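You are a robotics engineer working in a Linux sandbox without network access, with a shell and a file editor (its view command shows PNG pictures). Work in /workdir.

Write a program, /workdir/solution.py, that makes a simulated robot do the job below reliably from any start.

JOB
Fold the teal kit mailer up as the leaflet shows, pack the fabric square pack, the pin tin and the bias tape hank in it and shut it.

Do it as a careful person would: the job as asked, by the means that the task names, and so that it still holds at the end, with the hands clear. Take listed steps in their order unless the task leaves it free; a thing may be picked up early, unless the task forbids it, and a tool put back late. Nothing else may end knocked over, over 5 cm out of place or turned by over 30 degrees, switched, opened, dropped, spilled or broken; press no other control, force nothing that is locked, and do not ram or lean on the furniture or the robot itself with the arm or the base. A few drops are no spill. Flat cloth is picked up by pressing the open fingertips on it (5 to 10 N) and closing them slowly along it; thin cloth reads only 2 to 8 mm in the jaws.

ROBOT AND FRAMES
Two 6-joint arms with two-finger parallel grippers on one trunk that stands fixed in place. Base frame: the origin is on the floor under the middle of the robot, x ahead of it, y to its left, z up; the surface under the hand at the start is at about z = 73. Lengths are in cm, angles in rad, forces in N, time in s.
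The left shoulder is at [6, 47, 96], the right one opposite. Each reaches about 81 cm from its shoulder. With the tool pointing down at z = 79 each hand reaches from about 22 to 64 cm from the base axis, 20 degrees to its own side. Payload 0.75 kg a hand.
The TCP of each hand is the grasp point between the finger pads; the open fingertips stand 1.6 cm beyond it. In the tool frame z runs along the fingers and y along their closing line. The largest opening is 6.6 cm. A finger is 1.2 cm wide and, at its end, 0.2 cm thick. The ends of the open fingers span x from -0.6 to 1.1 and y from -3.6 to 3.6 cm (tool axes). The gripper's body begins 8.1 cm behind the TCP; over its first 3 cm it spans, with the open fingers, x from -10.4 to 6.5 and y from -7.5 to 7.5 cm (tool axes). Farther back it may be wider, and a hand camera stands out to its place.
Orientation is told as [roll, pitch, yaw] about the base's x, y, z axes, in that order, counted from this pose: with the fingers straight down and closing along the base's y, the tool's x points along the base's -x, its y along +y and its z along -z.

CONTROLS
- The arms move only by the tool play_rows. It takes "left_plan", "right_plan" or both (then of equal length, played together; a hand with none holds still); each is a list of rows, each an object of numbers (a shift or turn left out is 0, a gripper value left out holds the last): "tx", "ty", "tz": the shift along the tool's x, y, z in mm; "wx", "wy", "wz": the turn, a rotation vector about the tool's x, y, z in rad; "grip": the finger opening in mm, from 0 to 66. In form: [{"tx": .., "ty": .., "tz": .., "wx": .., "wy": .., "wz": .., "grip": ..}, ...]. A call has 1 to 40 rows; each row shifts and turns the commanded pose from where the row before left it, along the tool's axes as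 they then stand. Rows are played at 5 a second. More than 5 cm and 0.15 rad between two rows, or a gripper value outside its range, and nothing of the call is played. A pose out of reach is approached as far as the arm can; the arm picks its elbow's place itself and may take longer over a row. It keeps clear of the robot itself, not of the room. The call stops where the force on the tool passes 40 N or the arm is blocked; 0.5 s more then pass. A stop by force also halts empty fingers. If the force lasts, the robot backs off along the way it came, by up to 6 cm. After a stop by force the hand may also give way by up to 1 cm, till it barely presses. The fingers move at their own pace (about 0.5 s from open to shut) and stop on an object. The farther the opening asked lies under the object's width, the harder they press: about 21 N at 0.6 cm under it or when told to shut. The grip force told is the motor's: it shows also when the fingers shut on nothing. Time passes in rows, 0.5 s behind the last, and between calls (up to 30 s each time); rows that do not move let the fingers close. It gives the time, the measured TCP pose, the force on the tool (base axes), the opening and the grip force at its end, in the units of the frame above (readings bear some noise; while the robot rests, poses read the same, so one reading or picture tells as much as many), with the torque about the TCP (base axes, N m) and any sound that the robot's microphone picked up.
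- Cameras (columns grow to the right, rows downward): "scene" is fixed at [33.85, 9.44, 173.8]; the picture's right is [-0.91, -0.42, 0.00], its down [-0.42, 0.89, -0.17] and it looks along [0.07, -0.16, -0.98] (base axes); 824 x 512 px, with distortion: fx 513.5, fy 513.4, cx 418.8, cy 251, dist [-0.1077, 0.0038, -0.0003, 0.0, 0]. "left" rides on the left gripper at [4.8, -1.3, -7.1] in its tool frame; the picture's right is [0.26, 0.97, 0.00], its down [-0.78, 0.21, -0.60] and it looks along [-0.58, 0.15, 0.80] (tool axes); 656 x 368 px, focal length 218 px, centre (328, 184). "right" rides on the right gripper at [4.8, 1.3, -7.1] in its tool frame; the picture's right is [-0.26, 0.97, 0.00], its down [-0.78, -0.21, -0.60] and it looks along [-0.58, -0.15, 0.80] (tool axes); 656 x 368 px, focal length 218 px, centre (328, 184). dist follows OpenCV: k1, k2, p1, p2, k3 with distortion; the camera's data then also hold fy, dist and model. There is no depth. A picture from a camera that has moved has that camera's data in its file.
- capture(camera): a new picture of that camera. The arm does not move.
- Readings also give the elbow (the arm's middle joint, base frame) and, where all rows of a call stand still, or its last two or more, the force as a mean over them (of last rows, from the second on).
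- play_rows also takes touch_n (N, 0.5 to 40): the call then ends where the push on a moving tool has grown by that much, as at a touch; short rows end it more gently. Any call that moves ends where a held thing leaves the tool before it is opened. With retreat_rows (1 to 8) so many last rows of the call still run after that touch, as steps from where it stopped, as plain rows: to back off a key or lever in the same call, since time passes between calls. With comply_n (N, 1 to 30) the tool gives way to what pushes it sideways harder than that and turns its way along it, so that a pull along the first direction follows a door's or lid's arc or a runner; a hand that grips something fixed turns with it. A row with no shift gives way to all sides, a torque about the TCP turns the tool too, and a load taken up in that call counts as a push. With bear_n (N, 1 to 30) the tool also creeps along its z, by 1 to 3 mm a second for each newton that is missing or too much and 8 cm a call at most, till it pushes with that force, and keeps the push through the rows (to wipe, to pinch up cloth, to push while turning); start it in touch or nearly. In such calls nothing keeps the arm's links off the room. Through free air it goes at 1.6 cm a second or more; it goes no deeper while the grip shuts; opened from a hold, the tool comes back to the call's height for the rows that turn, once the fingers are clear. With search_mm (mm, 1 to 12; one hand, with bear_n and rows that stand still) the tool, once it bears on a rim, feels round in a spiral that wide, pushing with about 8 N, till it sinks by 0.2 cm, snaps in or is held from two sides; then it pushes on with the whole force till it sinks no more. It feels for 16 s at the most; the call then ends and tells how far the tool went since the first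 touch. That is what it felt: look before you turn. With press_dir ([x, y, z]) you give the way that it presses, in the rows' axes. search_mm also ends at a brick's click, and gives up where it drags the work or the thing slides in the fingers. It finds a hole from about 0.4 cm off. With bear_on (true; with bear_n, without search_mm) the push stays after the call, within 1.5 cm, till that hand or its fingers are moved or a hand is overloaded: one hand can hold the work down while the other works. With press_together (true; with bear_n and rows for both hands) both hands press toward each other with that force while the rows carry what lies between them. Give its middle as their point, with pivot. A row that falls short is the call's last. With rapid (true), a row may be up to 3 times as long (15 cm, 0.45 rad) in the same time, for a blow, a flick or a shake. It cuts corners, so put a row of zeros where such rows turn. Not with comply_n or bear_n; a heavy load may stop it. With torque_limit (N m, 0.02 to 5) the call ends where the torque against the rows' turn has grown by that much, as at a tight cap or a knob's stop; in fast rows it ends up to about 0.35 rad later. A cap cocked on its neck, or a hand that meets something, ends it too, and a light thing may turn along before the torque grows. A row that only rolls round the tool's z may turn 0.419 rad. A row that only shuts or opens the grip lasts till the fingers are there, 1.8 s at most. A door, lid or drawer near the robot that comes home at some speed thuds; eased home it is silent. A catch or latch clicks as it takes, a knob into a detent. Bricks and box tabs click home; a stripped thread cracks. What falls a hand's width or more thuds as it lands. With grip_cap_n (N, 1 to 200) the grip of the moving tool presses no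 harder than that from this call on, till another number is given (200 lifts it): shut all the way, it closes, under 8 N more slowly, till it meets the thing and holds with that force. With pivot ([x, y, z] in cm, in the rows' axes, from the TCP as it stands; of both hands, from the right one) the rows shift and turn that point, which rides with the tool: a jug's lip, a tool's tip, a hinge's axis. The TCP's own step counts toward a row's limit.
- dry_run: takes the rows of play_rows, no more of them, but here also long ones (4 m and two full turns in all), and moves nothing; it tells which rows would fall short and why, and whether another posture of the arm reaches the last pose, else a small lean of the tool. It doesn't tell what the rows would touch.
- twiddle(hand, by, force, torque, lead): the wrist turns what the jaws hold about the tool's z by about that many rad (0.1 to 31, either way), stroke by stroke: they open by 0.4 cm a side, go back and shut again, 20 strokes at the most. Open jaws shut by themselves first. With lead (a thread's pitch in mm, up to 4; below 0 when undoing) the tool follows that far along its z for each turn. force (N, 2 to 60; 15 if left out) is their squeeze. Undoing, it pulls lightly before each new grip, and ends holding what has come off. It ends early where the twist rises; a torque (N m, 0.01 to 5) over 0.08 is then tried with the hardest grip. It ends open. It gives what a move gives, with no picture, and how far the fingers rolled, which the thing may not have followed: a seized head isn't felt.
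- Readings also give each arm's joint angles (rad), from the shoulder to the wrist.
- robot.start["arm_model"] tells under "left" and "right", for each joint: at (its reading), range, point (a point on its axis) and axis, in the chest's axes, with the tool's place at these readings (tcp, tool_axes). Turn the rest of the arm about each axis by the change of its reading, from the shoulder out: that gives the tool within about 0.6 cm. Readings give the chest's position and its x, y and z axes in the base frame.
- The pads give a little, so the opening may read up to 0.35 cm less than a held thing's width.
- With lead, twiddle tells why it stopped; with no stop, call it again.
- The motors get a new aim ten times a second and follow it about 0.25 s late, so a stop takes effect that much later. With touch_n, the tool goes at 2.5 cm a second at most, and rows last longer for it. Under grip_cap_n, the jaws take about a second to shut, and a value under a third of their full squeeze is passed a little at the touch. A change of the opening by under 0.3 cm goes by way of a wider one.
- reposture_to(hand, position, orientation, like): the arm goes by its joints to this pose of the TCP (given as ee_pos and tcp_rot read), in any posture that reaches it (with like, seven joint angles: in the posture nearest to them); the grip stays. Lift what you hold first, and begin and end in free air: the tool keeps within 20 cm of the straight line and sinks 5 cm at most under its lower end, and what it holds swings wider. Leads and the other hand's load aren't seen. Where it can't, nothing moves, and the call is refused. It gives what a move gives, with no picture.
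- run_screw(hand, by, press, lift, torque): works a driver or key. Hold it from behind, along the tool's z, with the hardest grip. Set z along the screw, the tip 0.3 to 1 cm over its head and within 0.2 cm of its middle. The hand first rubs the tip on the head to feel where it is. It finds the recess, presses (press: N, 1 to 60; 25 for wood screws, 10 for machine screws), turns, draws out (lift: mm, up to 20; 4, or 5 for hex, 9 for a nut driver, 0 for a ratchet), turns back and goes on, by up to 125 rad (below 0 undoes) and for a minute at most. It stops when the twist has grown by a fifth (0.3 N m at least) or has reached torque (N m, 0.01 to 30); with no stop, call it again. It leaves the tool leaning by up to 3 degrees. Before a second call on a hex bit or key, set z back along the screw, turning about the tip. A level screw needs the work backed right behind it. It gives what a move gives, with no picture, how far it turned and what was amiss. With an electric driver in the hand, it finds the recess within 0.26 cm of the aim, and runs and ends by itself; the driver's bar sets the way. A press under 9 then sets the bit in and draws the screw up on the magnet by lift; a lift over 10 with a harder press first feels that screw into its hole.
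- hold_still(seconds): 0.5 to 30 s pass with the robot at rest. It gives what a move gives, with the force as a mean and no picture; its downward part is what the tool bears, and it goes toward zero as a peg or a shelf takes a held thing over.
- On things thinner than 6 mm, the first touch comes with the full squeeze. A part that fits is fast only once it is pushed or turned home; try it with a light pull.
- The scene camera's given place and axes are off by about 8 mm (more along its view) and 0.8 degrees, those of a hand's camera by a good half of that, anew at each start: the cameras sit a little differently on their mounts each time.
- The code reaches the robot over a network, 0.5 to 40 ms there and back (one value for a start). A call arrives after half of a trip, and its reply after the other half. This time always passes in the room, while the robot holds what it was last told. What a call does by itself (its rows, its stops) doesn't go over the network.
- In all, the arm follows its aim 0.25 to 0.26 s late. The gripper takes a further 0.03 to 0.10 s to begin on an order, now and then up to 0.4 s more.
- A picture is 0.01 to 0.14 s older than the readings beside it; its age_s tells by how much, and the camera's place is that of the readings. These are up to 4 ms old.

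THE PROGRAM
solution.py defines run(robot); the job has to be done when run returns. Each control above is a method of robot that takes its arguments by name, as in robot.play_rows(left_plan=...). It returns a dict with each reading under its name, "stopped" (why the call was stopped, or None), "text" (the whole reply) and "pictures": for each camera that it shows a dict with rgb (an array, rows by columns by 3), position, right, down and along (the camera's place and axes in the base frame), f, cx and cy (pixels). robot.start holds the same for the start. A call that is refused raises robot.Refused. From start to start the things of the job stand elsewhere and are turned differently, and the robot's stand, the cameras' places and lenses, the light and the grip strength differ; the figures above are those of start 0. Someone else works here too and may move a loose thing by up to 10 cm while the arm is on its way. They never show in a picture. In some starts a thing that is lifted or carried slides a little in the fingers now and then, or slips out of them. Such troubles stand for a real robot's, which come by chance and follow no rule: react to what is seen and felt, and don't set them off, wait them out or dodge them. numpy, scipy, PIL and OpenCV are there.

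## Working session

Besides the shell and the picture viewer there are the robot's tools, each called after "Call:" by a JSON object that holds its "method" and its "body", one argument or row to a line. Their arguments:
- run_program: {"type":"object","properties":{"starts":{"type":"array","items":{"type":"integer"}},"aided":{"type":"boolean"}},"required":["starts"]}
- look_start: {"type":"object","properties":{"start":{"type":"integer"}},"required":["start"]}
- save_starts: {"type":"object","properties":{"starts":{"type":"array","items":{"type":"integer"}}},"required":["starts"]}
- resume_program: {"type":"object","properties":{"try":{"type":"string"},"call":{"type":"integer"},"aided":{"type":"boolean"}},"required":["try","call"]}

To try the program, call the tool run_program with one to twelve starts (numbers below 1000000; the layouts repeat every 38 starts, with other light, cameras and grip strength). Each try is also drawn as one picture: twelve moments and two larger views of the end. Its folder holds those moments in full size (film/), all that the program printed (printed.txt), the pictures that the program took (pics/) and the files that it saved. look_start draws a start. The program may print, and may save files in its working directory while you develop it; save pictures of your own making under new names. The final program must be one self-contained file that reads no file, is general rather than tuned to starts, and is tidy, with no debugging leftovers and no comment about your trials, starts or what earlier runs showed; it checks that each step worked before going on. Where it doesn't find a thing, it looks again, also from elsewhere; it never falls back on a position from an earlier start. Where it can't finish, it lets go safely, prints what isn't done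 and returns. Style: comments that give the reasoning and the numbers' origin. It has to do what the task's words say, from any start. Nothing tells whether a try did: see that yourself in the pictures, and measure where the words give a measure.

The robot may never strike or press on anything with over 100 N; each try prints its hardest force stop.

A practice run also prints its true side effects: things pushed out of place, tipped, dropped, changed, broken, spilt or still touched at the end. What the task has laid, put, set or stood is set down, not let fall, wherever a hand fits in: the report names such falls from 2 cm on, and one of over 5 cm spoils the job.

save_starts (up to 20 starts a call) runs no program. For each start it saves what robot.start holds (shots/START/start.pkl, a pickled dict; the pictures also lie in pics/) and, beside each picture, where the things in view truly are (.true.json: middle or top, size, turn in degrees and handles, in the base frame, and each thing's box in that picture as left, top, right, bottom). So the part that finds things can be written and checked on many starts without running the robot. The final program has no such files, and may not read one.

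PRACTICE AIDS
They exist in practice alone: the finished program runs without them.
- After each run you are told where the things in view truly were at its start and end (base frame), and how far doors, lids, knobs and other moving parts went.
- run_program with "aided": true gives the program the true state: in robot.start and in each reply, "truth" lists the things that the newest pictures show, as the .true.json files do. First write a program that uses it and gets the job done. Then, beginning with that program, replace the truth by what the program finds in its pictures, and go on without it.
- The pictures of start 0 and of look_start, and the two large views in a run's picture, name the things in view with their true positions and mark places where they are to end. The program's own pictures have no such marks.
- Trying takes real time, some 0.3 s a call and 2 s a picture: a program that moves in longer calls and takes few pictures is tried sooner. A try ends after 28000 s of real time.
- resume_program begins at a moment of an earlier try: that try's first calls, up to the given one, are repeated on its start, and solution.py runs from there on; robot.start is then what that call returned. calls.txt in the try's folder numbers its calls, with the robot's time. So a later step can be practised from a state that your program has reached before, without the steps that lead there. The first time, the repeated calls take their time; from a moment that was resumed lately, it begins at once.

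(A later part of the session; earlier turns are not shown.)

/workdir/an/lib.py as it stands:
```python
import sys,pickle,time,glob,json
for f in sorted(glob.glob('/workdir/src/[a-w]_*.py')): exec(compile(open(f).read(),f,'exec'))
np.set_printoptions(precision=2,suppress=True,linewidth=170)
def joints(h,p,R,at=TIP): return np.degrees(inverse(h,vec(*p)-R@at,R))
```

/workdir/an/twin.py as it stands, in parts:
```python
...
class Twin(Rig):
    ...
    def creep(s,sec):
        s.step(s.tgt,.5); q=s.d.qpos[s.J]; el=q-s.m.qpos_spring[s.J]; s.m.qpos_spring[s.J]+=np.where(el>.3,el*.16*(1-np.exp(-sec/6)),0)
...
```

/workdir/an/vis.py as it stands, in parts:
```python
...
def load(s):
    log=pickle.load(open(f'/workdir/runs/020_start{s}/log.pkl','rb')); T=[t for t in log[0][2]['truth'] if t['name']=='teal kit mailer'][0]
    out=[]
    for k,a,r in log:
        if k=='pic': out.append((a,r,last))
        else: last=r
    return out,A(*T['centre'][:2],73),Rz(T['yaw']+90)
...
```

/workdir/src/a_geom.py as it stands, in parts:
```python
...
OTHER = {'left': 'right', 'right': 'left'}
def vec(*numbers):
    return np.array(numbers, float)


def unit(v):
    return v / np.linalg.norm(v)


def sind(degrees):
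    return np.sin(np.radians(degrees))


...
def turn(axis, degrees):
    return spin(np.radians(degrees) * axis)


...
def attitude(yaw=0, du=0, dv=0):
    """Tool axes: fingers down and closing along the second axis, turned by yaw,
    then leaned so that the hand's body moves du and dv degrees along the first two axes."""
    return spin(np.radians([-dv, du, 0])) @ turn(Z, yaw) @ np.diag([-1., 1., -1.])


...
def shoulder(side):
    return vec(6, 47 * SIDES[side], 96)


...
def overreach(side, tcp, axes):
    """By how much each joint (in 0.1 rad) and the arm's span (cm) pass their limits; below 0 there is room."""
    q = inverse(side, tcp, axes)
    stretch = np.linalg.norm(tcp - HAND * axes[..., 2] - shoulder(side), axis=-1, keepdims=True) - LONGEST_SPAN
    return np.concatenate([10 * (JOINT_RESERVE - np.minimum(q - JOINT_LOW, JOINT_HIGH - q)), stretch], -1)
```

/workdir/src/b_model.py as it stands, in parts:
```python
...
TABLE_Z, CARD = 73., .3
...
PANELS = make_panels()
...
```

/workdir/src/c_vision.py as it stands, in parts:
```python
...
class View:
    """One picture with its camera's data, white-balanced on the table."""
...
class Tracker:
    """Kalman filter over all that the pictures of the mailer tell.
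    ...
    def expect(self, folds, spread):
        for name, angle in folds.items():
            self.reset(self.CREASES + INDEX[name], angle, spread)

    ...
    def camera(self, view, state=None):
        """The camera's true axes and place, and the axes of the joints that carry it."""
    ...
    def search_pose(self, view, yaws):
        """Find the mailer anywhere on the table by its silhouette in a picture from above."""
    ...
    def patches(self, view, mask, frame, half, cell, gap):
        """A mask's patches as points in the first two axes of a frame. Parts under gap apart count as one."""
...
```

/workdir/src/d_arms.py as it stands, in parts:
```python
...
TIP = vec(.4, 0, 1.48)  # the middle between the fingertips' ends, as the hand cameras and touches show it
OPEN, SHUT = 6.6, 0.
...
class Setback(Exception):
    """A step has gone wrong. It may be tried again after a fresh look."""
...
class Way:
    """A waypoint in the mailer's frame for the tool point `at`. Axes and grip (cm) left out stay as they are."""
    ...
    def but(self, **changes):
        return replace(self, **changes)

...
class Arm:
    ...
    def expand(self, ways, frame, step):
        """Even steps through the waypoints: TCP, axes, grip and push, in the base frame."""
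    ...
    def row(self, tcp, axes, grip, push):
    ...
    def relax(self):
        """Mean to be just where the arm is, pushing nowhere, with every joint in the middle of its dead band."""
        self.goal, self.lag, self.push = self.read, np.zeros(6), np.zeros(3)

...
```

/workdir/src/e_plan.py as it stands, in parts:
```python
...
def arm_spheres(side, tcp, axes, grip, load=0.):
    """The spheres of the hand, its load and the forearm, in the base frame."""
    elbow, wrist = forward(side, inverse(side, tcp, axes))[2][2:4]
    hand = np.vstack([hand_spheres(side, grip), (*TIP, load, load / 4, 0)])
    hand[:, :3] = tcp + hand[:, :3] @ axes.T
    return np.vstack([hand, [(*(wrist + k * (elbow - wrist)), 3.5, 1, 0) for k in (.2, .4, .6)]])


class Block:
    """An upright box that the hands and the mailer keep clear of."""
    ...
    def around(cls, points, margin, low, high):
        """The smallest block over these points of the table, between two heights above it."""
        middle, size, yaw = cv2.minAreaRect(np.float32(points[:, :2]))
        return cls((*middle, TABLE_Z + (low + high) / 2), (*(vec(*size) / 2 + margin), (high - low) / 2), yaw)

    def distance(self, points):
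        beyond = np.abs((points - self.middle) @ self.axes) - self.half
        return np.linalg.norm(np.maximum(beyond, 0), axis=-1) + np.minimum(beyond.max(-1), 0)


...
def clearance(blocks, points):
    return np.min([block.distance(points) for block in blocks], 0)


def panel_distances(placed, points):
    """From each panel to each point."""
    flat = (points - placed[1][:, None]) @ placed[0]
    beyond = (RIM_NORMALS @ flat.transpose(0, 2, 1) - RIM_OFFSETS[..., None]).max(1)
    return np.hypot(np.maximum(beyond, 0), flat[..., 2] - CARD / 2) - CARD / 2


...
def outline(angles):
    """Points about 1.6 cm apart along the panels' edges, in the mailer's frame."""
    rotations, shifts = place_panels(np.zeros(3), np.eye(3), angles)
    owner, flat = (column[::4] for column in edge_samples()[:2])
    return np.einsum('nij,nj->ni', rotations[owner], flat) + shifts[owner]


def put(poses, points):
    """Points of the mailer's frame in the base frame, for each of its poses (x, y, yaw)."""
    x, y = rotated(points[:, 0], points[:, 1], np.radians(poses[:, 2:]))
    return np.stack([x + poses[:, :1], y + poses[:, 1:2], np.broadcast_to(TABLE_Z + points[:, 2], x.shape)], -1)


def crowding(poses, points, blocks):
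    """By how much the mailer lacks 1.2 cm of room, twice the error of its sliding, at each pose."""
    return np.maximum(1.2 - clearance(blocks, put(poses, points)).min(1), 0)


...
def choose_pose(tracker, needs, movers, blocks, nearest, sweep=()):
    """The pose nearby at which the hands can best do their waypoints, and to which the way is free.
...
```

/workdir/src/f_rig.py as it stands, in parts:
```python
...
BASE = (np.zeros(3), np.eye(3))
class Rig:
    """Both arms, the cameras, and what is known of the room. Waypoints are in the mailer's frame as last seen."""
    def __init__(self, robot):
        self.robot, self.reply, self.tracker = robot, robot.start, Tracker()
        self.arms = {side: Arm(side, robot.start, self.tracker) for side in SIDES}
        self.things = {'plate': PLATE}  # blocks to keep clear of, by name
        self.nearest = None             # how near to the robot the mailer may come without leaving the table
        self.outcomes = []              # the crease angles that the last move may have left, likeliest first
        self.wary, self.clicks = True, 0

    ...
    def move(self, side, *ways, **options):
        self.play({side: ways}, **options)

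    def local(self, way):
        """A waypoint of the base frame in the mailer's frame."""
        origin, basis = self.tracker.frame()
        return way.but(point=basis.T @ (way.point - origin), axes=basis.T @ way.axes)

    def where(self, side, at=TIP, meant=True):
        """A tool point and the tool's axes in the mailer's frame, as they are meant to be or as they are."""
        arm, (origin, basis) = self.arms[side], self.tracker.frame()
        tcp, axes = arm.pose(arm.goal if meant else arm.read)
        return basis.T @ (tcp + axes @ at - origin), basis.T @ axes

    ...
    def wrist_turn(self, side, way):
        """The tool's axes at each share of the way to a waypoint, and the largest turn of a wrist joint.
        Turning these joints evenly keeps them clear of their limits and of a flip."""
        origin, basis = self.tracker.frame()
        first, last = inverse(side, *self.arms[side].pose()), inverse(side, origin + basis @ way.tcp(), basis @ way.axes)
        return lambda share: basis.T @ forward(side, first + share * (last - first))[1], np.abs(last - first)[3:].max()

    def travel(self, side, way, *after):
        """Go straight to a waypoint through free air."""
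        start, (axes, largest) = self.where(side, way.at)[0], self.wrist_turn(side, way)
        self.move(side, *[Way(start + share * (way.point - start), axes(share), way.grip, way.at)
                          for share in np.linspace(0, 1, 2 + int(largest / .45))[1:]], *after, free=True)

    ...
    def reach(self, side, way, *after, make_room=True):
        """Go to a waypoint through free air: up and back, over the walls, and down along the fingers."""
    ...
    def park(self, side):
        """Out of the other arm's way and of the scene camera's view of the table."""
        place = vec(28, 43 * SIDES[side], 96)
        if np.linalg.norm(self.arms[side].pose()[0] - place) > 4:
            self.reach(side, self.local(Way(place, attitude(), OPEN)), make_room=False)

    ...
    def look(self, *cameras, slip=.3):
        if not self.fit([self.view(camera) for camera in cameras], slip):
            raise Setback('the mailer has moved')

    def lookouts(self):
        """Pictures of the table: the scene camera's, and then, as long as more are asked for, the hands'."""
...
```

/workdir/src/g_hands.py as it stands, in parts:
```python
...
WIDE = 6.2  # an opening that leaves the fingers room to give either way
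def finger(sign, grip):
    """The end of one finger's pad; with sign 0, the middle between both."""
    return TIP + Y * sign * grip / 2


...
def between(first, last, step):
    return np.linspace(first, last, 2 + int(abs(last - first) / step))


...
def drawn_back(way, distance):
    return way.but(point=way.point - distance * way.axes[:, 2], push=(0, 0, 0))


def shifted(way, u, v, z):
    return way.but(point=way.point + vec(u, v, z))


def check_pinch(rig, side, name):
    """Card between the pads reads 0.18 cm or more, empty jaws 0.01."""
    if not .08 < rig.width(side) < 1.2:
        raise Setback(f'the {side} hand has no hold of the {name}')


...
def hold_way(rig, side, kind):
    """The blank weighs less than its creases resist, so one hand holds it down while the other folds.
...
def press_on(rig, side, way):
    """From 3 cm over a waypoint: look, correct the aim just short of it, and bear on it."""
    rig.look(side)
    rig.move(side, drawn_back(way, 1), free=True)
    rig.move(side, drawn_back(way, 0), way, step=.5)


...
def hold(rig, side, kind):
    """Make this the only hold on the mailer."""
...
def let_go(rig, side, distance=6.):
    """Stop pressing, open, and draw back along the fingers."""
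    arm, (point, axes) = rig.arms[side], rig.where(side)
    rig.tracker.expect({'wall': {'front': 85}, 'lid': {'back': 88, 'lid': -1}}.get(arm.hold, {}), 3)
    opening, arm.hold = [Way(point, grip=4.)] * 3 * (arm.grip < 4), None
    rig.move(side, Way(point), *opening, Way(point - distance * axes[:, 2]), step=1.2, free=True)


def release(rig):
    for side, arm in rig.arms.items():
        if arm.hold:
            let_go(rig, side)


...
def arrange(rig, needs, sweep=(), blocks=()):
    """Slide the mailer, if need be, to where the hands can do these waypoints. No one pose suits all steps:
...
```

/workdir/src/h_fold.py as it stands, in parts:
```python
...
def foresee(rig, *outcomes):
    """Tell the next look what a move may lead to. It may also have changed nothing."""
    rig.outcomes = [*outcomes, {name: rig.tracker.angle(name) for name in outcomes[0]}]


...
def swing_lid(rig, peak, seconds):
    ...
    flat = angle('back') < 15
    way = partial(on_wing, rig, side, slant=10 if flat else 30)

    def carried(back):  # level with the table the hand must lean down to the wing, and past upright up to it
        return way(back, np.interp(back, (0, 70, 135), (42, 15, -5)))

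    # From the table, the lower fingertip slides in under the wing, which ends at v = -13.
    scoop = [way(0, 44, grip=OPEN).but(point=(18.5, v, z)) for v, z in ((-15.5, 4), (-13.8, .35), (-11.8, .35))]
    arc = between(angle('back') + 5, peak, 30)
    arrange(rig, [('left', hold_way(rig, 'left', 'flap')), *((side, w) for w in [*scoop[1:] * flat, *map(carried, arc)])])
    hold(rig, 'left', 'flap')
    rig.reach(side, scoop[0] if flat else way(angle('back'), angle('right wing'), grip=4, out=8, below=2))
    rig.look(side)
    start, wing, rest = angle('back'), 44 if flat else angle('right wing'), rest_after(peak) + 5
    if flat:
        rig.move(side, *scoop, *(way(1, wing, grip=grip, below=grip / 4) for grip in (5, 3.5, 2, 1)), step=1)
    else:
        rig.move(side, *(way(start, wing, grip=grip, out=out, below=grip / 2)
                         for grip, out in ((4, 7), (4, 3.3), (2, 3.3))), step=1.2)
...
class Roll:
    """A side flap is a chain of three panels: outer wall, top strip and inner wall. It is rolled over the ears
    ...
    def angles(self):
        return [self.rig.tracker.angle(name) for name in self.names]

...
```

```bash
    ways = grazing([Way((0, 0, 0), attitude(*row[2:]), grip, finger(sign, grip), folds={name: angle}, touching=(name,))
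                    for (angle, _), row in zip(steps, rows)])
    ways = grazing(rig.plan(side, ways)) if planned else ways
    return [drawn_back(ways[0], 4), *ways[:len(out)]], [*ways[len(out):], drawn_back(ways[-1], 5)]


def push_round(rig, side, name, kind, table, seconds, grip=SHUT, sign=0):
    """Overbend a panel with a fingertip while the other hand has this kind of hold."""
    ways, other = partial(push_ways, rig, side, name, np.array(table, float), grip, sign), OTHER[side]
    out = ways(planned=False)[0]
    arrange(rig, [(other, hold_way(rig, other, kind)), *((side, out[k]) for k in (1, len(out) // 2, -1))])
    hold(rig, other, kind)
    bend(rig, side, ways, seconds, {name: rest_after(table[-1][0]) + 2})


def stand_front_wall(rig):
    """Only 20 s at 154 degrees, nearly flat on the base, leave the wall upright enough for its ears to be trapped."""
    push_round(rig, 'right', 'front', 'flap', [(35, -10.9, -2.5, 90, 0, -10), (90, -10.3, -2.5, 90, -5, -10),
                                               (154, -10.3, -2.5, 90, -18, -10)], 20, grip=3.6, sign=1)


def fold_ear(rig, side, wall):
    """The hand leans outward and turns with the ear, which keeps its rail clear of the lid."""
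    s = SIDES[side]
    table = {'front': [(0, -9, 13, -90, -8, 35), (70, -9, 13, -70, -5, 35), (150, -9, 13, -35, 8, 35)],
             'back': [(0, 6.7, 13.1, -90, 27, 35), (50, 6.7, 13.1, -70, 18, 35), (80, 7.5, 13.1, -55, 0, 38),
                      (135, 7.7, 13.1, -55, -22, 35)]}[wall]
    push_round(rig, side, f'{side} {wall} ear', 'wall', np.multiply(table, (1, 1, s, s, 1, s)), 8)


# ---------------------------------------------------------------- the rolled side walls

class Roll:
    """A side flap is a chain of three panels: outer wall, top strip and inner wall. It is rolled over the ears
    till the inner wall's tabs click into the base. Angles come in that order."""
    RAISED, CREASED, CURLED, LATCHED = (46, 0, 21), (50, 54, 40), (55, 58, 55), (90, 80, 100)

    def __init__(self, rig, side):
        self.rig, self.side, self.other, self.s = rig, side, OTHER[side], SIDES[side]
        self.names = tuple(f'{side} {part}' for part in ('outer', 'top', 'inner'))

    def angles(self):
        return [self.rig.tracker.angle(name) for name in self.names]

    def folds(self, angles):
        return dict(zip(self.names, angles))

    def axes(self, lean):
        """Leaning outward. Near upright the hand slants forward, to keep its camera mount in front of the lid."""
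        return turn(X, -self.s * lean) @ turn(Y, np.interp(lean, (-3, 16), (-21, -7))) @ attitude()

    def way(self, angles, distance, lean, grip, sign=0, height=0.):
        """A fingertip at this distance down the inner wall and this height off its middle plane."""
        point = spot(self.rig, self.names[2], (-.4, self.s * (16.4 + distance), CARD / 2 + height), self.folds(angles))[0]
        return Way(point, self.axes(lean), grip, finger(sign, grip))

    def pressing(self, angles, distance, lean, press=0., gap=0.):
        """The back of the shut fingers on the inner wall's back."""
        way = self.way(angles, distance, lean, SHUT).but(folds=self.folds(angles), push=press * vec(0, -.5 * self.s, -1))
        return graze(self.rig, way, self.names[2], (-.4, self.s * (16.4 + distance)), gap)

    def fork(self, angles, distance, lean, along, room):
        """One fingertip on the inner wall's back, the other finger this far behind the outer wall."""
        way = self.way(angles, distance, lean, WIDE, -self.s).but(folds=self.folds(angles))
        way = graze(self.rig, way, self.names[2], (along, self.s * (16.4 + distance)))
        corners = [spot(self.rig, name, (0, self.s * v, CARD / 2), way.folds)[0]
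                   for name, v in zip(self.names, (9.3, 15.65, 16.4))]
        profile = (np.vstack([np.linspace(*corners[:2], 60), corners[2]]) - way.point) * [0, 1, 1]
        widths = self.s * profile[profile @ way.axes[:, 2] < 0] @ way.axes[:, 1]
        grip = min(widths.max(initial=0) + CARD / 2 + room, OPEN)
        return way.but(grip=grip, at=finger(-self.s, grip))

    def squeezed(self, lean):
        """Both walls between the fingers, the inner fingertip low."""
        return Way((-.9, self.s * (8.35 + (1.05 - 5.1 * sind(lean)) / 2), 1.4), self.axes(lean), SHUT)

    def raise_ways(self):
        outer, top, inner = self.angles()
        start, rest = max(38, outer + top + inner), rest_after(88) + 5

        def pinched(angle, grip=SHUT, distance=3.6):
            total = max(start, np.interp(angle, (0, 50, 88), (38, 70, 86)))
            return self.way((angle, 0, total - angle), distance, 90 - total, grip)

        fork = self.way((outer, top, inner), 4, 90 - start, 3.4, self.s, -1.2)
        return ([drawn_back(fork, 4), fork, *(pinched(outer + 3, grip) for grip in (2, 1, SHUT, SHUT)),
                 *map(pinched, between(outer + 8, 88, 10))],
                [*map(pinched, between(88, rest, 15)), *[pinched(rest, 3.)] * 2, pinched(rest, 3., 8.5)])

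    def crease_ways(self):
        now = self.angles()
        return [self.pressing(*row) for row in (
            (now, 1.7, 52, 0, 2), (now, 1.7, 52, 0, .3), ((68, 0, 27), 1.6, 56), ((87, 3, 40), 1.5, 60, 1),
            ((90, 15, 60), 1.5, 62, 2), ((90, 25, 72), 1.5, 62, 5), ((90, 55, 45), 1.5, 62, 10), ((90, 88, 12), 1.5, 62, 14))]

    def close_ways(self):
        outer = min(self.angles()[0] + 6, 70)
        return [self.fork(*row) for row in (
            ((outer, 60, 100 - outer), 4, 50, -2.6, .7), ((72, 60, 42), 3.7, 40, -2.6, 0), ((90, 60, 42), 3.2, 27, -2.6, .1),
            ((90, 72, 55), 3, 16, -2.6, .1), ((90, 80, 72), 3.3, 6, -2.4, .1), ((90, 84, 76), 4.4, -2, -1.6, .1),
            ((90, 85, 80), 5.2, -5, -.9, .1))]

    def raise_flap(self):
        """Pinch the inner wall and carry the outer wall up by it."""
        rig, out = self.rig, self.raise_ways()[0]
        arrange(rig, [(self.other, hold_way(rig, self.other, 'wall')), (self.side, out[1]), (self.side, out[-1])])
        hold(rig, self.other, 'wall')
        bend(rig, self.side, self.raise_ways, 8, self.folds(self.RAISED))

    def hold_lid(self):
        """With the back wall held upright, its ear stays low enough for the flap to roll over it."""
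        ways = (self.pressing((90, 88, 12), 1.5, 62), self.fork((90, 60, 42), 3.2, 27, -2.6, .1), self.squeezed(-8))
        arrange(self.rig, [(self.other, on_lid(self.rig, self.other, 93, -14)), *((self.side, way) for way in ways)])
        hold(self.rig, self.other, 'lid')

    def crease(self):
        """The strip's crease is still stiff. The fingers' backs lay the inner wall level and drag the strip over."""
        rig, side = self.rig, self.side
        self.hold_lid()
        rig.reach(side, self.crease_ways()[0])
        rig.look(side)
        ways = self.crease_ways()
        foresee(rig, self.folds(self.CREASED))
        rig.move(side, *ways[:-3], step=1.2)
        rig.move(self.other, on_lid(rig, self.other, 92, 0, 10))
        for way in ways[-3:]:
            rig.move(side, way, step=1.2)
        rig.wait(8)
        rig.move(side, *(self.pressing(*row) for row in (
            ((88, 55, 40), 1.5, 62), ((70, 52, 35), 1.5, 56), ((50, 50, 30), 1.5, 52, 0, 2))), step=1.2, free=True)
        rig.look(side)

    def close(self):
        """Fork the flap, stand the outer wall up and draw the inner wall down inside; then squeeze and press
        till the tabs click. The other hand bends the lid back, out of the way of this hand's camera mount."""
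        rig, side = self.rig, self.side
        if rig.arms[self.other].hold != 'lid':
            self.hold_lid()
        rig.move(self.other, on_lid(rig, self.other, 93, -14, 14), step=1)
        rig.tracker.expect({'back': 90, 'lid': -11}, 4)
        rig.reach(side, drawn_back(self.close_ways()[0], 4.5))
        rig.look(side)
        ways, clicks = self.close_ways(), rig.clicks
        foresee(rig, self.folds(self.CURLED), self.folds(self.LATCHED))
        for first in (0, 2):
            rig.move(side, *ways[first:2 * first + 2 - first // 2], step=1.2)
        rig.move(self.other, on_lid(rig, self.other, 100, -17, 10), step=.3)
        rig.move(side, *ways[5:], step=1.2)
        rig.move(side, *[self.squeezed(-5)] * 4)
        miss = (rig.where(side, meant=False)[0] - self.squeezed(-5).point) * Y
        for lean in (-5, -8, -11, -14):  # leaning inward draws the inner wall's foot out toward its slots
            way = shifted(self.squeezed(lean), *miss)
            rig.move(side, way.but(push=-18 * Z))
            if rig.clicks > clicks:
                rig.outcomes = rig.outcomes[1::-1]
                break
        way = way.but(grip=4)
        rig.move(side, way, way, way.but(axes=self.axes(-2)), Way(way.point + vec(-1, .5 * self.s, 7)), step=1, free=True)
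        release(rig)
        rig.look('scene', side)
        if self.angles()[2] > 90 and self.angles()[0] > 84:
            rig.tracker.expect({**self.folds(self.LATCHED), f'{side} front ear': 90, f'{side} back ear': 90}, .5)


E
python - <<'E'
p='/workdir/src/h_fold.py'; s=open(p).read()
s=s.replace('''        for first in (0, 2):
            rig.move(side, *ways[first:2 * first + 2 - first // 2], step=1.2)
''','''        rig.move(side, *ways[:5], step=1.2)
''')
open(p,'w').write(s)
E
```

```text
(no output)
```

```bash
cd /workdir; python - <<'E'
p='/workdir/src/h_fold.py'; s=open(p).read()
def rep(a,b):
    global s
    assert s.count(a)==1,a
    s=s.replace(a,b)
rep("rig.move(side, *ways[:5], step=1.2)","rig.creep(side, ways[:5])")
rep("rig.move(side, *ways[5:], step=1.2)","rig.creep(side, ways[5:])")
rep("rig.move(side, *ways[:-3], step=1.2)","rig.creep(side, ways[:-3])")
rep('''        for way in ways[-3:]:
            rig.move(side, way, step=1.2)
''','''        rig.creep(side, ways[-3:])
''')
open(p,'w').write(s)
p='/workdir/src/f_rig.py'; s=open(p).read()
rep('''    def local(self, way):''','''    def creep(self, side, ways):
        """Let the arm settle at each waypoint, so that it cuts no corner."""
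        for way in ways:
            self.move(side, way, step=1.2)

    def local(self, way):''')
open(p,'w').write(s)
E
cat > src/i_pack.py <<'E'
# ---------------------------------------------------------------- packing

TABLE_MIDDLE, TABLE_HALF = vec(45, -12, TABLE_Z), (38, 62)  # the part of the room that is searched
FLOOR = .35      # the tray's floor and the mailer's base lie about this high over the table
GRASP = .3       # how far over that floor the fingertips take an item: low, as the items are only 1.6 cm high


@dataclass
class Item:
    name: str
    colour: str
    size: tuple          # length, width and height
    level: float         # the height at which its colour shows: the tin's sides are red too
    slot: float          # its place across the mailer. Side by side, the three leave a finger's room between them.
    place: tuple = None  # x, y and yaw of its length, as last seen
    packed: bool = False

    def spot(self, tracker, view, frame, half, cell):
        """The patch of its colour that is most like it in size: how far off that is, and x, y and yaw in the frame."""
        found = [(np.inf, None)]
        for points in tracker.patches(view, view.masks[self.colour], frame, half, cell, .6 * self.size[0] - 1):
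            if len(points) * cell ** 2 > 3:  # the hank's two blue ends together cover 12 cm2
                middle, (a, b), yaw = cv2.minAreaRect(np.float32(points))
                miss = abs(max(a, b) - self.size[0]) + abs(min(a, b) - self.size[1])
                found.append((miss, vec(*middle, yaw + 90 * (a < b))))
        return min(found, key=lambda k: k[0])

    def see(self, rig, view, tolerance=1.6):
        """Look for it in a picture: near its last place if that is a hand's picture, else all over the table."""
        near = view.name in SIDES and self.place is not None
        middle, half = (vec(*self.place[:2], TABLE_Z), (16, 16)) if near else (TABLE_MIDDLE, TABLE_HALF)
        miss, place = self.spot(rig.tracker, view, (middle + (FLOOR + self.level) * Z, np.eye(3)), half, .1 if near else .15)
        if miss < tolerance:
            self.place = place + (*middle[:2], 0)
            rig.things[self.name] = Block((*self.place[:2], TABLE_Z + 1), (self.size[0] / 2, self.size[1] / 2, 1.1), self.place[2])
        return miss < tolerance

    def corners(self):
        half = vec(*self.size[:2], 0) / 2
        return put(self.place[None], half * [(1, 1, 0), (1, -1, 0), (-1, -1, 0), (-1, 1, 0)])[0]

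    def in_mailer(self, rig):
        origin, basis = rig.tracker.frame()
        return (self.corners() - origin) @ basis

    def check_packed(self, rig):
        """It counts as packed with its middle well inside the walls, which stand at u = 5.5 and v = 8.4."""
        self.packed = bool(np.all(np.abs(self.in_mailer(rig).mean(0)[:2]) < (4, 7)))
        if self.packed:
            del rig.things[self.name]


def find(rig, item):
    for number, view in enumerate(rig.lookouts()):
        if item.see(rig, view, 1.6 + .5 * number):  # one that is half hidden, or lies on its side, does in the end
            return
        item.place = None
    raise Setback(f'the {item.name} is not to be seen')


def map_room(rig, view, items):
    """Mark what else stands on the table, from a picture of the scene camera."""
    tracker, frame = rig.tracker, (TABLE_MIDDLE, np.eye(3))
    if all([item.see(rig, view) for item in items if not item.packed]) and not any(item.packed for item in items):
        # The tray is of clear plastic and hardly shows. Its rim runs 2.6 cm outside the items.
        rig.things['tray'] = Block.around(np.vstack([item.corners() for item in items]), 2.6, 0, 1.3)
    yellow = tracker.patches(view, view.masks['yellow'], frame, TABLE_HALF, .4, .4)
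    for number, points in enumerate(points for points in yellow if len(points) * .4 ** 2 > 80):
        rig.things[f'envelope {number}'] = Block.around(points + TABLE_MIDDLE[:2], .3, 0, 1.2)
    # Teal that lies wholly beyond the blank is printed on the leaflet, from 5 cm over its foot on. It leans far back.
    placed = tracker.placed()
    teal = [np.c_[points, np.zeros(len(points))] + TABLE_MIDDLE
            for points in tracker.patches(view, view.votes > 0, frame, TABLE_HALF, .4, .4)]
    printed = [points for points in teal if len(points) > 60 and points[:, 0].min() > tracker.pose()[0] + 20
               and panel_distances(placed, points).min() > 3]
    if printed and 'leaflet' not in rig.things:
        (x, right, _), left = np.vstack(printed).min(0), np.vstack(printed)[:, 1].max()
        for name, foot, height in (('leaflet', x - 5, 4), ('leaflet top', x + 2, 16)):
            rig.things[name] = Block((foot + 20, (left + right) / 2, TABLE_Z), (20, (left - right) / 2 + 6, height))


def choose_grasp(rig, item, sides):
    """The hand and waypoint (base frame) that take an item across its width, and the hand's lean along it.
    In the mailer the hand must lean about 16 degrees toward its mount, so it best takes the item that way too.
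    Leaning across lifts one fingertip, so little of that is allowed. The right hand spares sliding the mailer."""
    opening, options = min(OPEN, item.size[1] + 1.9), []
    quarters = range(0, 360, 90 if item.size[0] == item.size[1] else 180)
    blocks, placed = [block for name, block in rig.things.items() if name != item.name], rig.tracker.placed()
    for side, quarter, lean, across in product(sides, quarters, range(1, 37, 5), range(-10, 11, 5)):
        axes = turn(Z, item.place[2] + quarter) @ attitude(0, lean, across)
        way = Way((*item.place[:2], TABLE_Z + FLOOR + GRASP + .35 * opening * sind(abs(across))), axes, opening)
        body = arm_spheres(side, way.tcp(), axes, opening)
        body = body[body[:, 5] == 0]
        lack = max(overreach(side, way.tcp(), axes).max() + .5, (body[:, 3] - clearance(blocks, body[:, :3])).max() + 1, 0)
        hindered = max((body[:, 3] + 1 - panel_distances(placed, body[:, :3])).max(), 0)
        options.append((lack + .2 * hindered + .02 * abs(lean - 16) + .05 * abs(across) + .7 * (side == 'left'), side, way, lean))
    return min(options, key=lambda option: option[0])[1:]


def slot_way(rig, item, items, lean):
    """Where to set an item down: its own slot, or the nearest one that those packed before have left free.
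    The camera is toward the lid. Near a side wall the hand leans to the middle, as the fingers thicken by 22 degrees."""
    places = np.arange(-5.25, 5.3, .15)
    costs = .1 * np.abs(places - item.slot)
    for other in (other.in_mailer(rig)[:, 1] for other in items if other.packed):
        costs += np.maximum(np.minimum(places - other.min(), other.max() - places) + item.size[1] / 2 + .6, 0)
    v = places[costs.argmin()]
    across = np.interp(v, (-5.25, -2.5, 2.5, 5.25), (-13, 0, 0, 13))
    axes = turn(Z, 180) @ attitude(0, np.clip(lean, 12, 22), across)
    return Way((.4, v, CARD + GRASP + .1 + item.size[1] / 2 * sind(abs(across))), axes, SHUT)


def pick(rig, side, item, way, lean):
    """Take an item, aiming by the hand's own camera. Returns the grasp that was used and its lean."""
    for _ in range(4):
        rig.reach(side, rig.local(drawn_back(way, 6)))
        before = item.place
        if not item.see(rig, rig.view(side), 2.5):
            raise Setback(f'the {item.name} is not where it was')
        _, way, lean = choose_grasp(rig, item, [side])
        if np.linalg.norm((item.place - before)[:2]) < 1.2 and rig.wrist_turn(side, rig.local(way))[1] < .3:
            break
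    rig.move(side, drawn_back(way, 4), drawn_back(way, 2.2), frame=BASE, step=1.5, free=True)
    rig.move(side, way, frame=BASE, step=.7)
    rig.move(side, *[way.but(grip=SHUT)] * 4, frame=BASE)
    if not 1 < rig.width(side) < item.size[1] + .8:
        raise Setback(f'the {side} hand has no hold of the {item.name}')
    del rig.things[item.name]
    rig.arms[side].load = item.size[0] / 2
    return way, lean


def slid(rig, side, item, lean):
    """The item's middle in the tool's frame. It may have slid along the pads."""
    tcp, axes = rig.arms[side].pose()
    basis = axes @ attitude(0, lean).T
    miss, place = item.spot(rig.tracker, rig.view(side), (tcp + axes @ TIP + (item.level - GRASP) * basis[:, 2], basis), (7, 5), .08)
    return TIP + (axes.T @ basis[:, 0] * place[0] if miss < 1.5 else 0)


def pack(rig, item, items):
    """Carry one item from wherever it lies into the mailer and set it down on the base."""
    release(rig)
    find(rig, item)
    item.check_packed(rig)
    if item.packed:
        return
    side, way, lean = choose_grasp(rig, item, SIDES)
    body = arm_spheres(side, way.tcp(), way.axes, way.grip)[:-3]
    down = slot_way(rig, item, items, lean)
    arrange(rig, [(side, down), (side, shifted(down, 0, 0, 9))], blocks=[Block.around(body, 3, 5, 30)])
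    release(rig)
    way, lean = pick(rig, side, item, way, lean)
    arm, width = rig.arms[side], rig.width(side)

    def check_held():
        if rig.width(side) < width - 1:
            raise Setback(f'the {item.name} has slipped out')

    try:
        rig.move(side, shifted(way.but(grip=SHUT), 0, 0, 6), frame=BASE, step=1.5, free=True)
        check_held()
        # Round the lid's wing, which stands out to v = 13.6, and in over the side wall, which is 6.75 high.
        down = slot_way(rig, item, items, lean)
        if abs(rig.where(side)[0][1]) > 12:
            rig.reach(side, down.but(point=(-1, np.sign(rig.where(side)[0][1]) * 17, 10)))
        rig.travel(side, shifted(down, -.5, 0, 9))
        check_held()
        rig.look(side)
        down = slot_way(rig, item, items, lean).but(at=slid(rig, side, item, lean))
        rig.move(side, shifted(down, 0, 0, 7.5), shifted(down, 0, 0, 2.2), step=1.2, free=True)
        rig.move(side, down, down.but(push=-2 * Z), step=.6)
    except Setback:
        if rig.width(side) > width - 1:  # still held: put it back
            rig.reach(side, rig.local(shifted(way.but(grip=SHUT), 0, 0, 6)))
            rig.move(side, way.but(grip=SHUT), frame=BASE, step=1)
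        raise
    finally:
        arm.load = 0.
    # Open by shifting toward the middle, so that the outer finger stays off the side wall.
    loose = shifted(down.but(grip=width + 1), 0, -.2 * np.sign(down.point[1]) * (abs(down.point[1]) > 3), 0)
    rig.move(side, *[loose] * 3, shifted(loose, 0, 0, 1.8), shifted(loose, -.5, -.25 * down.point[1], 9), step=1, free=True)
    item.place = vec(*(arm.pose()[0][:2]), 0)
    if item.see(rig, rig.view(side), 2.5):
        item.check_packed(rig)


E
cat > src/j_shut.py <<'E'
# ---------------------------------------------------------------- shutting the lid

HALF_DOWN = 45  # at this angle of the lid its wings are inside the side walls, and the tuck flap is still free


def over_wing(rig, side, wing, lid, grip=SHUT, back=0., lean=None):
    """A wing pinched from its far edge. As it turns in, the hand leans, so that the two hands' rails stay apart."""
    s, folds = SIDES[side], {'lid': lid, f'{side} wing': wing}
    lean = np.interp(wing, (50, 95), (0, 10)) if lean is None else lean
    point, axes = spot(rig, f'{side} wing', (19, s * 11.6, -max(grip - 1, 0) / 2), folds)
    local = turn(Y, lean) @ turn(Z, s * 20) @ np.array([[0, 0, -1.], [s, 0, 0], [0, -s, 0]])
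    return drawn_back(Way(point, axes @ local, grip, finger(s, max(grip, CARD + 2 * sind(lean)))), back)


def leave_wing(rig, side, lean):
    """Barely open, back out along the wing and then sideways, under the other hand."""
    way, s = over_wing(rig, side, 90, HALF_DOWN, 1.2, 3.3, lean), SIDES[side]
    return [*[drawn_back(way, -3.3)] * 3, way, shifted(way, 0, 5 * s, 0),
            shifted(way.but(axes=turn(Y, 25) @ way.axes), 0, 11 * s, 2)]


def beside_tuck(rig, lid, tuck, grip=SHUT, out=0.):
    """The tuck flap pinched from the right."""
    point, axes = spot(rig, 'tuck', (26.7, -6.4 - out, CARD / 2), {'lid': lid, 'tuck': tuck})
    return Way(point, axes @ turn(Z, -10) @ np.array([[1., 0, 0], [0, 0, 1], [0, -1, 0]]), grip)


def astride(rig, lid, tuck, depth, room):
    """One fingertip this deep down the tuck flap's outer face, the other with this much room over the lid."""
    folds, grip = {'lid': lid, 'tuck': tuck}, 5.4
    front, axes = spot(rig, 'tuck', (23.05 + depth, -1, 0), folds)
    rear = np.array([spot(rig, 'lid', (u, -1, -room), folds)[0] for u in np.arange(16, 23, .1)]) - front
    rear = rear[np.abs(np.linalg.norm(rear, axis=1) - grip).argmin()]
    lean = max(18, np.degrees(np.arctan2(rear[2], rear[0])))
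    return Way(front, attitude(90, -lean, -8), grip, finger(1, grip),
               np.interp(tuck, (50, 90), (0, 3)) * axes[:, 2] - 3 * (room == 0) * Z)


def on_top(rig, lid, lean, press=0, gap=0):
    """The rear fingertip on the middle of the lid."""
    return Way(spot(rig, 'lid', (17.8, -1, -gap), {'lid': lid})[0], attitude(90, -lean, -8), WIDE, finger(-1, WIDE), -press * Z)


def tuck_needs(rig):
    return [('left', hold_way(rig, 'left', 'rim')),
            *(('right', way) for way in (beside_tuck(rig, HALF_DOWN, 0, 3, 8), beside_tuck(rig, 58, 0),
                                         beside_tuck(rig, HALF_DOWN, 97), astride(rig, 47, 53, 4.3, .7),
                                         astride(rig, 50, 108, 3.8, .3), astride(rig, 71, 103, 3, 0), on_top(rig, 90, -6)))]


def lower_lid(rig):
    """Each hand turns a wing in, and both bring the lid half down. The left hand is left holding its wing."""
    def both(*rows):
        rig.play({side: [over_wing(rig, side, *row) for row in rows] for side in SIDES}, step=1.2)

    def needs(*rows):
        return [(side, over_wing(rig, side, *row)) for side in SIDES for row in rows]

    angle = rig.tracker.angle
    arrange(rig, needs((0, 0, 4, 3), (45, 0), (94, 0)))
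    release(rig)
    for side in SIDES:
        rig.reach(side, over_wing(rig, side, angle(f'{side} wing'), angle('lid'), 4, 6), make_room=side == 'left')
        rig.look(side)
    lid, wings = angle('lid'), {side: angle(f'{side} wing') for side in SIDES}
    rig.play({side: [over_wing(rig, side, wings[side], lid, *row) for row in ((4, 5), (4,), (2,), (), ())]
              for side in SIDES}, step=1.2)
    for side in SIDES:
        check_pinch(rig, side, 'wing')
    both(*((wing, lid) for wing in between(max(wings.values()) + 10, 94, 12)))
    rig.tracker.expect({'left wing': 91, 'right wing': 91}, 3)
    pose = choose_pose(rig.tracker, tuck_needs(rig) + needs((92, HALF_DOWN)), needs((94, lid)), rig.blocks(), rig.nearest)
    carry(rig, list(SIDES), pose, 0)
    foresee(rig, {'lid': HALF_DOWN - 3}, {'lid': 20, 'left wing': 50, 'right wing': 50})
    for lid in between(lid, HALF_DOWN, 10)[1:]:
        both((94 if lid < HALF_DOWN else 92, lid))
    rig.play({'right': leave_wing(rig, 'right', 10)[1:],
              'left': [over_wing(rig, 'left', 91, HALF_DOWN, lean=lean) for lean in (8, 5, 2, 0)]}, step=1.2)
    rig.arms['left'].hold = 'wing'


def bend_tuck(rig):
    """Pinch the tuck flap from the side, set the lid's crease so that the lid stays half down, and overbend the flap."""
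    angle, way, left = rig.tracker.angle, partial(beside_tuck, rig), rig.arms['left']
    if angle('lid') < 33:
        lower_lid(rig)
        rig.travel('right', way(HALF_DOWN, angle('tuck'), 3, 12), way(HALF_DOWN, angle('tuck'), 3, 4))
    else:
        hold(rig, 'left', 'rim')
        rig.reach('right', way(angle('lid'), angle('tuck'), 3, 12), way(angle('lid'), angle('tuck'), 3, 4))
    rig.look('right')
    lid, tuck = angle('lid'), angle('tuck')
    rig.move('right', way(lid, tuck, 3, 2), free=True)
    rig.move('right', *(way(lid, tuck, grip) for grip in (3, 1.5, SHUT, SHUT)), step=1.2)
    check_pinch(rig, 'right', 'tuck flap')
    if left.hold == 'wing':
        rig.move('left', *leave_wing(rig, 'left', 0), step=1.2)
        rim, left.hold = hold_way(rig, 'left', 'rim'), 'rim'
        rig.travel('left', shifted(drawn_back(rim, 0), 0, 10, 4), drawn_back(rim, 3))
        press_on(rig, 'left', rim)
        rig.move('right', way(50, tuck), way(58, tuck), step=1.2)  # beyond 58 degrees it would stay too low to clear
        rig.wait(5)
    foresee(rig, {'lid': 47, 'tuck': 54})
    rig.move('right', *(way(lid, max(tuck, least)) for lid, least in ((53, 12), (48, 25), (46, 40), (45, 55))), step=1.2)
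    rig.move('right', *(way(HALF_DOWN, bent) for bent in (70, 85, 97)), step=1.2)
    rig.wait(5)
    rig.move('right', way(46, 80), way(47, 56), *[way(47, 52, 1.5)] * 3, way(47, 52, 1.5, 4), way(47, 52, 4.5, 11),
             step=1.2, free=True)
    rig.look('right')


def tuck_in(rig):
    """Astride the lid's edge, one fingertip folds the tuck flap under while the other steers the lid down behind
    the front wall. Then that fingertip presses the lid home, where the flap's friction keeps it."""
    angle, way = rig.tracker.angle, partial(astride, rig)
    hold(rig, 'left', 'rim')
    if angle('lid') < 64:
        start = drawn_back(way(angle('lid'), angle('tuck'), 4.3, .7), 3)
        rig.travel('right', shifted(start, 0, -18, 2), start)
        rig.look('right')
        lid, tuck = angle('lid'), angle('tuck')
        foresee(rig, {'lid': 70, 'tuck': 99}, {'lid': 70, 'tuck': 35})
        rig.creep('right', [way(*row) for row in (
            (lid, tuck, 4.3, .7), (lid, max(tuck, 66), 4.3, .7), (lid + 1, 80, 4.2, .7), (lid + 2, 94, 4, .6),
            (lid + 3, 108, 3.8, .3), (max(56, lid + 4), 109, 3.5, 0), (max(61, lid + 5), 108, 3.3, 0),
            (66, 106, 3.1, 0), (71, 103, 3, 0))])
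    else:
        rig.reach('right', on_top(rig, angle('lid'), 15, gap=3))
    rig.outcomes = [{'lid': 90, 'tuck': 88}, {'lid': 76, 'tuck': 98}, {'lid': 74, 'tuck': 30}, {'lid': 50, 'tuck': 55}]
    rig.creep('right', [on_top(rig, *row) for row in ((71, 15, 3), (73, 5, 3), (78, -3, 3), (84, -6, 4), (90, -6, 6), (90, -6, 12))])
    rig.wait(10)
    rig.move('right', on_top(rig, 90, -6, gap=4), Way((-9, -12, 14), attitude(70, -10, -25), WIDE), free=True)
    rig.look('scene', 'right', 'left')


def shut(rig):
    if rig.tracker.angle('tuck') < 45:
        bend_tuck(rig)
    if rig.tracker.angle('tuck') >= 45:
        tuck_in(rig)


E
cat > src/k_main.py <<'E'
# ---------------------------------------------------------------- the job

TRIES = 5


def find_mailer(rig):
    for view in rig.lookouts():
        for _ in range(2):  # the silhouette of upright panels changes with the place
            rig.tracker.search_pose(view, np.arange(-80, 61, 4))
        if rig.fit([view], 0):
            return
    raise Setback('the mailer is not to be seen')


def calibrate(rig):
    """Each hand views the flat blank from four unlike attitudes, which tells the tracker its joints' errors."""
    middle = rig.tracker.frame()[0]
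    for side, s in SIDES.items():
        for offset, (yaw, du, dv) in (((2, 12, 11), (0, 0, 35)), ((6, 10, 7), (70, 0, 10)),
                                      ((4, 14, 6), (-80, -10, 35)), ((3, 14, 6), (0, 15, 0))):
            way = Way(middle + vec(*offset) * (1, s, 1), attitude(s * yaw, du, s * dv), OPEN)
            while overreach(side, way.tcp(), way.axes)[-1] > -.5:
                way = shifted(way, *unit((shoulder(side) - way.point) * (1, 1, 0)))
            rig.travel(side, rig.local(way))
            rig.look(side, slip=0)
        rig.park(side)


def survey(rig, items):
    find_mailer(rig)
    rig.nearest = max(24, rig.tracker.pose()[0] - 7.5)  # the table's edge leaves that much room in front of the blank
    map_room(rig, rig.view('scene'), items)
    calibrate(rig)
    map_room(rig, rig.view('scene'), items)
    rig.calibrated = True


def back_off(rig):
    """Open both hands and draw them back along their fingers."""
    for side in sorted(SIDES, key=lambda side: rig.arms[side].hold is not None):
        try:
            rig.arms[side].relax()
            rig.move(side, Way(rig.where(side)[0]), grip_cap_n=200)
            let_go(rig, side)
        except Setback:
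            pass  # the other hand must still let go


def recover(rig, items):
    """After a setback, find everything anew. If the mailer hasn't moved, a doubt about its place was groundless."""
    before, rig.wary = rig.tracker.pose(), True
    back_off(rig)
    find_mailer(rig)
    rig.wary = np.abs(rig.tracker.pose() - before) @ (1, 1, .2) > 1.5
    map_room(rig, rig.view('scene'), items)


def job(rig, items):
    """The steps in the leaflet's order: what each is for, how to tell that it is done, and how to do it.
    The inner walls are eased up first, while there is room beside them; they would later lie under the ears."""
    def bent(name, least):
        return lambda: rig.tracker.angle(name) > least

    def folded(side):
        roll = Roll(rig, side)
        return [(f'raise the {side} flap', bent(f'{side} outer', 35), roll.raise_flap),
                (f'crease the {side} flap', bent(f'{side} top', 35), roll.crease),
                (f'lock the {side} wall', bent(f'{side} inner', 95), roll.close)]

    def lifted(name):
        return f'lift the {name} panel', bent(name, 26), partial(lift, rig, name)

    return [('find the mailer', lambda: rig.calibrated, partial(survey, rig, items)),
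            *map(lifted, ('left inner', 'right inner', 'right wing')),
            ('lift the back wall', bent('back', 22), partial(swing_lid, rig, 78, 5)),
            lifted('front'),
            ('stand the back wall up', bent('back', 76), partial(swing_lid, rig, 146, 20)),
            ('stand the front wall up', bent('front', 77), partial(stand_front_wall, rig)),
            *((f'fold the {side} {wall} ear in', bent(f'{side} {wall} ear', 55), partial(fold_ear, rig, side, wall))
              for side in SIDES for wall in ('back', 'front')),
            *folded('right'), *folded('left'),
            *((f'pack the {item.name}', lambda item=item: item.packed, partial(pack, rig, item, items)) for item in items),
            ('shut the lid', lambda: bent('lid', 84)() and bent('tuck', 70)(), partial(shut, rig))]


def attempt(rig, items, done, action):
    """Try one step till it is seen to be done. Returns whether it is."""
    upset = False
    for _ in range(TRIES):
        try:
            if upset:
                recover(rig, items)
            upset = False
            if not done():
                action()
            if done():
                rig.wary = True
                return True
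        except (Setback, rig.robot.Refused) as setback:
            print('Setback:', setback)
            upset = True
    return False


def make_items():
    return [Item('fabric square pack', 'yellow', (5.1, 5.1, 1.7), 1.7, 0),
            Item('pin tin', 'red', (6.6, 4, 1.6), 1., 5.25),
            Item('bias tape hank', 'blue', (7.8, 3.8, 1.6), 1.6, -5.15)]


def finish(rig):
    for side in SIDES:
        try:
            release(rig)
            rig.park(side)
        except Setback:
            back_off(rig)


def run(robot):
    rig, items = Rig(robot), make_items()
    steps = job(rig, items)
    for number, (_, done, action) in enumerate(steps):
        if not attempt(rig, items, done, action):
            back_off(rig)
            print('Not done:', '; '.join(step[0] for step in steps[number:]))
            break
    else:
        print('The mailer is folded, packed and shut.')
    finish(rig)
E
python - <<'E'
p='/workdir/src/f_rig.py'; s=open(p).read()
s=s.replace("self.wary, self.clicks = True, 0","self.calibrated, self.wary, self.clicks = False, True, 0")
open(p,'w').write(s)
E
cat > an/dry.py <<'E'
"""Kinematic harness: runs the job with ideal arms and card on the saved layouts; reports what lacks reach or room."""
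from lib import *
PARTS = ['f+'] * 18 + ['f-'] * 18 + ['rail'] * 10 + ['cam', 'mount', 'stalk'] + ['wrist'] * 3 + ['load'] + ['arm'] * 3
class R0:
    class Refused(Exception): pass
def truth(i):
    T={}
    for c in ('scene','left','right'):
        for t in json.load(open(f'../shots/{i}/pics/000_{c}.true.json'))['things']: T.setdefault(t['name'],t)
    return T
class Fake(Rig):
    def __init__(s,i):
        r=R0(); r.start=pickle.load(open(f'../shots/{i}/start.pkl','rb')); super().__init__(r); s.T=truth(i); s.w={'left':6.6,'right':6.6}; s.bad={}; s.t=0; s.calls=0; s.moves=[]
    def wait(s,sec): s.t+=sec
    def note(s,k,x):
        if x>0: s.bad[k]=max(s.bad.get(k,0),x)
    def play(s,paths,step=3.,free=False,frame=None,**o):
        frame=frame or s.tracker.frame(); n=0; s.calls+=1
        for h,ways in paths.items():
            a=s.arms[h]; st=a.expand(ways,frame,step); n=max(n,len(st))
            for k,todo in enumerate(st):
                g0=a.goal; a.row(*todo); tcp,axes=todo[:2]
                ov=overreach(h,tcp,axes)
                for j in range(6): s.note(f'{h[0]}j{j+1}',ov[j]-(.8 if j not in(2,4) else 2))
                s.note(h[0]+'span',ov[6]-.6); s.note(h[0]+'jump',np.abs(a.goal-g0).max()-.45)
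                sp=arm_spheres(h,tcp,axes,max(a.grip,0),0)
                for name,b in s.things.items():
                    if name==getattr(s,'cur',None): continue
                    d=sp[:,3]-b.distance(sp[:,:3]); 
                    if name=='tray' and getattr(s,'cur',None): continue
                    s.note(f'{h[0]}{PARTS[d.argmax()]}-{name[:4]}',d.max()-.05)
                if free and step>2:
                    d=(sp[:,3]-panel_distances(s.tracker.placed(),sp[:,:3])); i,j=np.unravel_index(d.argmax(),d.shape)
                    if PARTS[j][0]!='f' and PARTS[j]!='load': s.note(f'{h[0]}{PARTS[j]}-{PANELS[i].name}',d.max())
                    o2=s.arms[OTHER[h]]; so=arm_spheres(o2.side,*o2.pose(),o2.grip); s.note('arms',(sp[:,3][:,None]+so[:,3]-cdist(sp[:,:3],so[:,:3])).max())
            a.read=a.goal; s.w[h]=a.grip if a.grip>0 else s.shutw
        s.t+=n*.2+.5
        if 'grip_cap_n' not in o and any(abs(w.push[2]+18)<.01 and abs(w.point[2]-1.4)<.1 for ws in paths.values() for w in ws): s.clicks+=1
    shutw=.3
    def width(s,h): return s.w[h]
    def view(s,c): return type('V',(),{'name':c})()
    def fit(s,views,slip):
        if s.outcomes: s.tracker.expect(s.outcomes[0],1)
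        s.outcomes=[]; return True
def see(self,rig,view,tolerance=0):
    t=rig.T[self.name]
    if getattr(rig,'held',None)==self.name:
        p,R=rig.arms[view.name].pose(); o,B=rig.tracker.frame(); self.rel=vec(.4,self.slot,0)
        self.place=vec(*(o+B@self.rel)[:2],rig.tracker.pose()[2])
    else: self.place=vec(*t['centre'][:2],t['yaw'])
    rig.things[self.name]=Block((*self.place[:2], TABLE_Z + 1), (self.size[0] / 2, self.size[1] / 2, 1.1), self.place[2]); return True
def slid(rig,side,item,lean): rig.held=item.name; return TIP
_carry=carry
def carry(rig,sides,pose,press):
    a=rig.tracker.pose(); _carry(rig,sides,pose,press); rig.tracker.state[Tracker.PLACE]=pose
    if np.any(a!=pose): rig.moves.append(pose.round().astype(int).tolist()); rig.note('slide',crowding(np.linspace(a,pose,9),outline(rig.tracker.angles()),rig.blocks()).max()-1.2)
_cg=choose_grasp
def choose_grasp(rig,item,sides):
    r=_cg(rig,item,sides)
    if len(sides)>1: rig.moves.append(f'{r[0][0].upper()}{r[2]}')
    return r
_see=Item.see
def go(i,verbose=False):
    rig=Fake(i); items=make_items(); b=rig.T['teal kit mailer']; rig.tracker.state[Tracker.PLACE]=*b['centre'][:2],(b['yaw']+270)%360-180
    Item.see=see; map_room(rig,View('scene',rig.robot.start),items); rig.nearest=max(24,b['centre'][0]-7.5)
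    print(i,rig.tracker.pose(),[k for k in rig.things if k[:4] in('enve','leaf')]); t0=time.time()
    for h in SIDES: rig.park(h)
    calibrate(rig); rig.calibrated=True; out=''
    for name,done,act in job(rig,items):
        rig.cur=name[9:] if name.startswith('pack') else None
        n=0
        while not done() and n<3:
            n+=1
            rig.shutw=.3 if not name.endswith('panel') else 5.9
            if rig.cur:
                _hold=hold
                it=next(k for k in items if k.name==rig.cur); rig.shutw=1.1
            try: act()
            except Setback as e: out+=f' SETBACK {e}'
        bad={k:x for k,x in rig.bad.items() if x>.15}
        if bad or rig.moves or not done(): out+=f"\n   {name}: {' '.join(map(str,rig.moves))} "+' '.join(f'{k}:{x:.1f}' for k,x in bad.items())+('' if done() else ' NOT DONE')
        rig.bad={}; rig.moves=[]
    print(out[1:]); print(f'   sim {rig.t:.0f}s calls {rig.calls} cpu {time.time()-t0:.0f}s')
if __name__=='__main__':
    for i in map(int,sys.argv[1:]): go(i)
E
cd an; OMP_NUM_THREADS=1 python dry.py 12 0
```

```text
12 [ 38.2 -12.3 -12. ] ['envelope 0', 'leaflet', 'leaflet top']Traceback (most recent call last):
  File "/workdir/an/dry.py", line 85, in <module>
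    for i in map(int,sys.argv[1:]): go(i)
                                    ~~^^^
  File "/workdir/an/dry.py", line 78, in go
    try: act()
         ~~~^^
  File "/workdir/src/h_fold.py", line 91, in swing_lid
    arrange(rig, [('left', hold_way(rig, 'left', 'flap')), *((side, w) for w in [*scoop[1:] * flat, *map(carried, arc)])])
                                                                                  ~~~~~~~~~~^~~~~~
TypeError: can't multiply sequence by non-int of type 'numpy.bool'
```

```bash
cd /workdir; python - <<'E'
p='/workdir/src/h_fold.py'; s=open(p).read()
a='''    arc = between(angle('back') + 5, peak, 30)
    arrange(rig, [('left', hold_way(rig, 'left', 'flap')), *((side, w) for w in [*scoop[1:] * flat, *map(carried, arc)])])
'''
b='''    ways = (scoop[1:] if flat else []) + [carried(back) for back in between(angle('back') + 5, peak, 30)]
    arrange(rig, [('left', hold_way(rig, 'left', 'flap')), *((side, need) for need in ways)])
'''
assert a in s
open(p,'w').write(s.replace(a,b))
E
cd an; OMP_NUM_THREADS=1 python dry.py 12 0
```

```text
12 [ 38.2 -12.3 -12. ] ['envelope 0', 'leaflet', 'leaflet top']/workdir/src/a_geom.py:102: RuntimeWarning: invalid value encountered in arccos
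  upper_slope = slope + np.arccos((upper ** 2 + span ** 2 - FOREARM ** 2) / (2 * upper * span))
/workdir/src/a_geom.py:103: RuntimeWarning: invalid value encountered in arccos
  fore_slope = slope - np.arccos((FOREARM ** 2 + span ** 2 - upper ** 2) / (2 * FOREARM * span))
Traceback (most recent call last):
  File "/workdir/an/dry.py", line 85, in <module>
    for i in map(int,sys.argv[1:]): go(i)
                                    ~~^^^
  File "/workdir/an/dry.py", line 78, in go
    try: act()
         ~~~^^
  File "/workdir/src/i_pack.py", line 170, in pack
    down = slot_way(rig, item, items, lean).but(at=slid(rig, side, item, lean))
                                                   ~~~~^^^^^^^^^^^^^^^^^^^^^^^
  File "/workdir/src/i_pack.py", line 137, in slid
    miss, place = item.spot(rig.tracker, rig.view(side), (tcp + axes @ TIP + (item.level - GRASP) * basis[:, 2], basis), (7, 5), .08)
                  ~~~~~~~~~^^^^^^^^^^^^^^^^^^^^^^^^^^^^^^^^^^^^^^^^^^^^^^^^^^^^^^^^^^^^^^^^^^^^^^^^^^^^^^^^^^^^^^^^^^^^^^^^^^^^^^^^^^
  File "/workdir/src/i_pack.py", line 21, in spot
    for points in tracker.patches(view, view.masks[self.colour], frame, half, cell, .6 * self.size[0] - 1):
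                                        ^^^^^^^^^^
AttributeError: 'V' object has no attribute 'masks'
```

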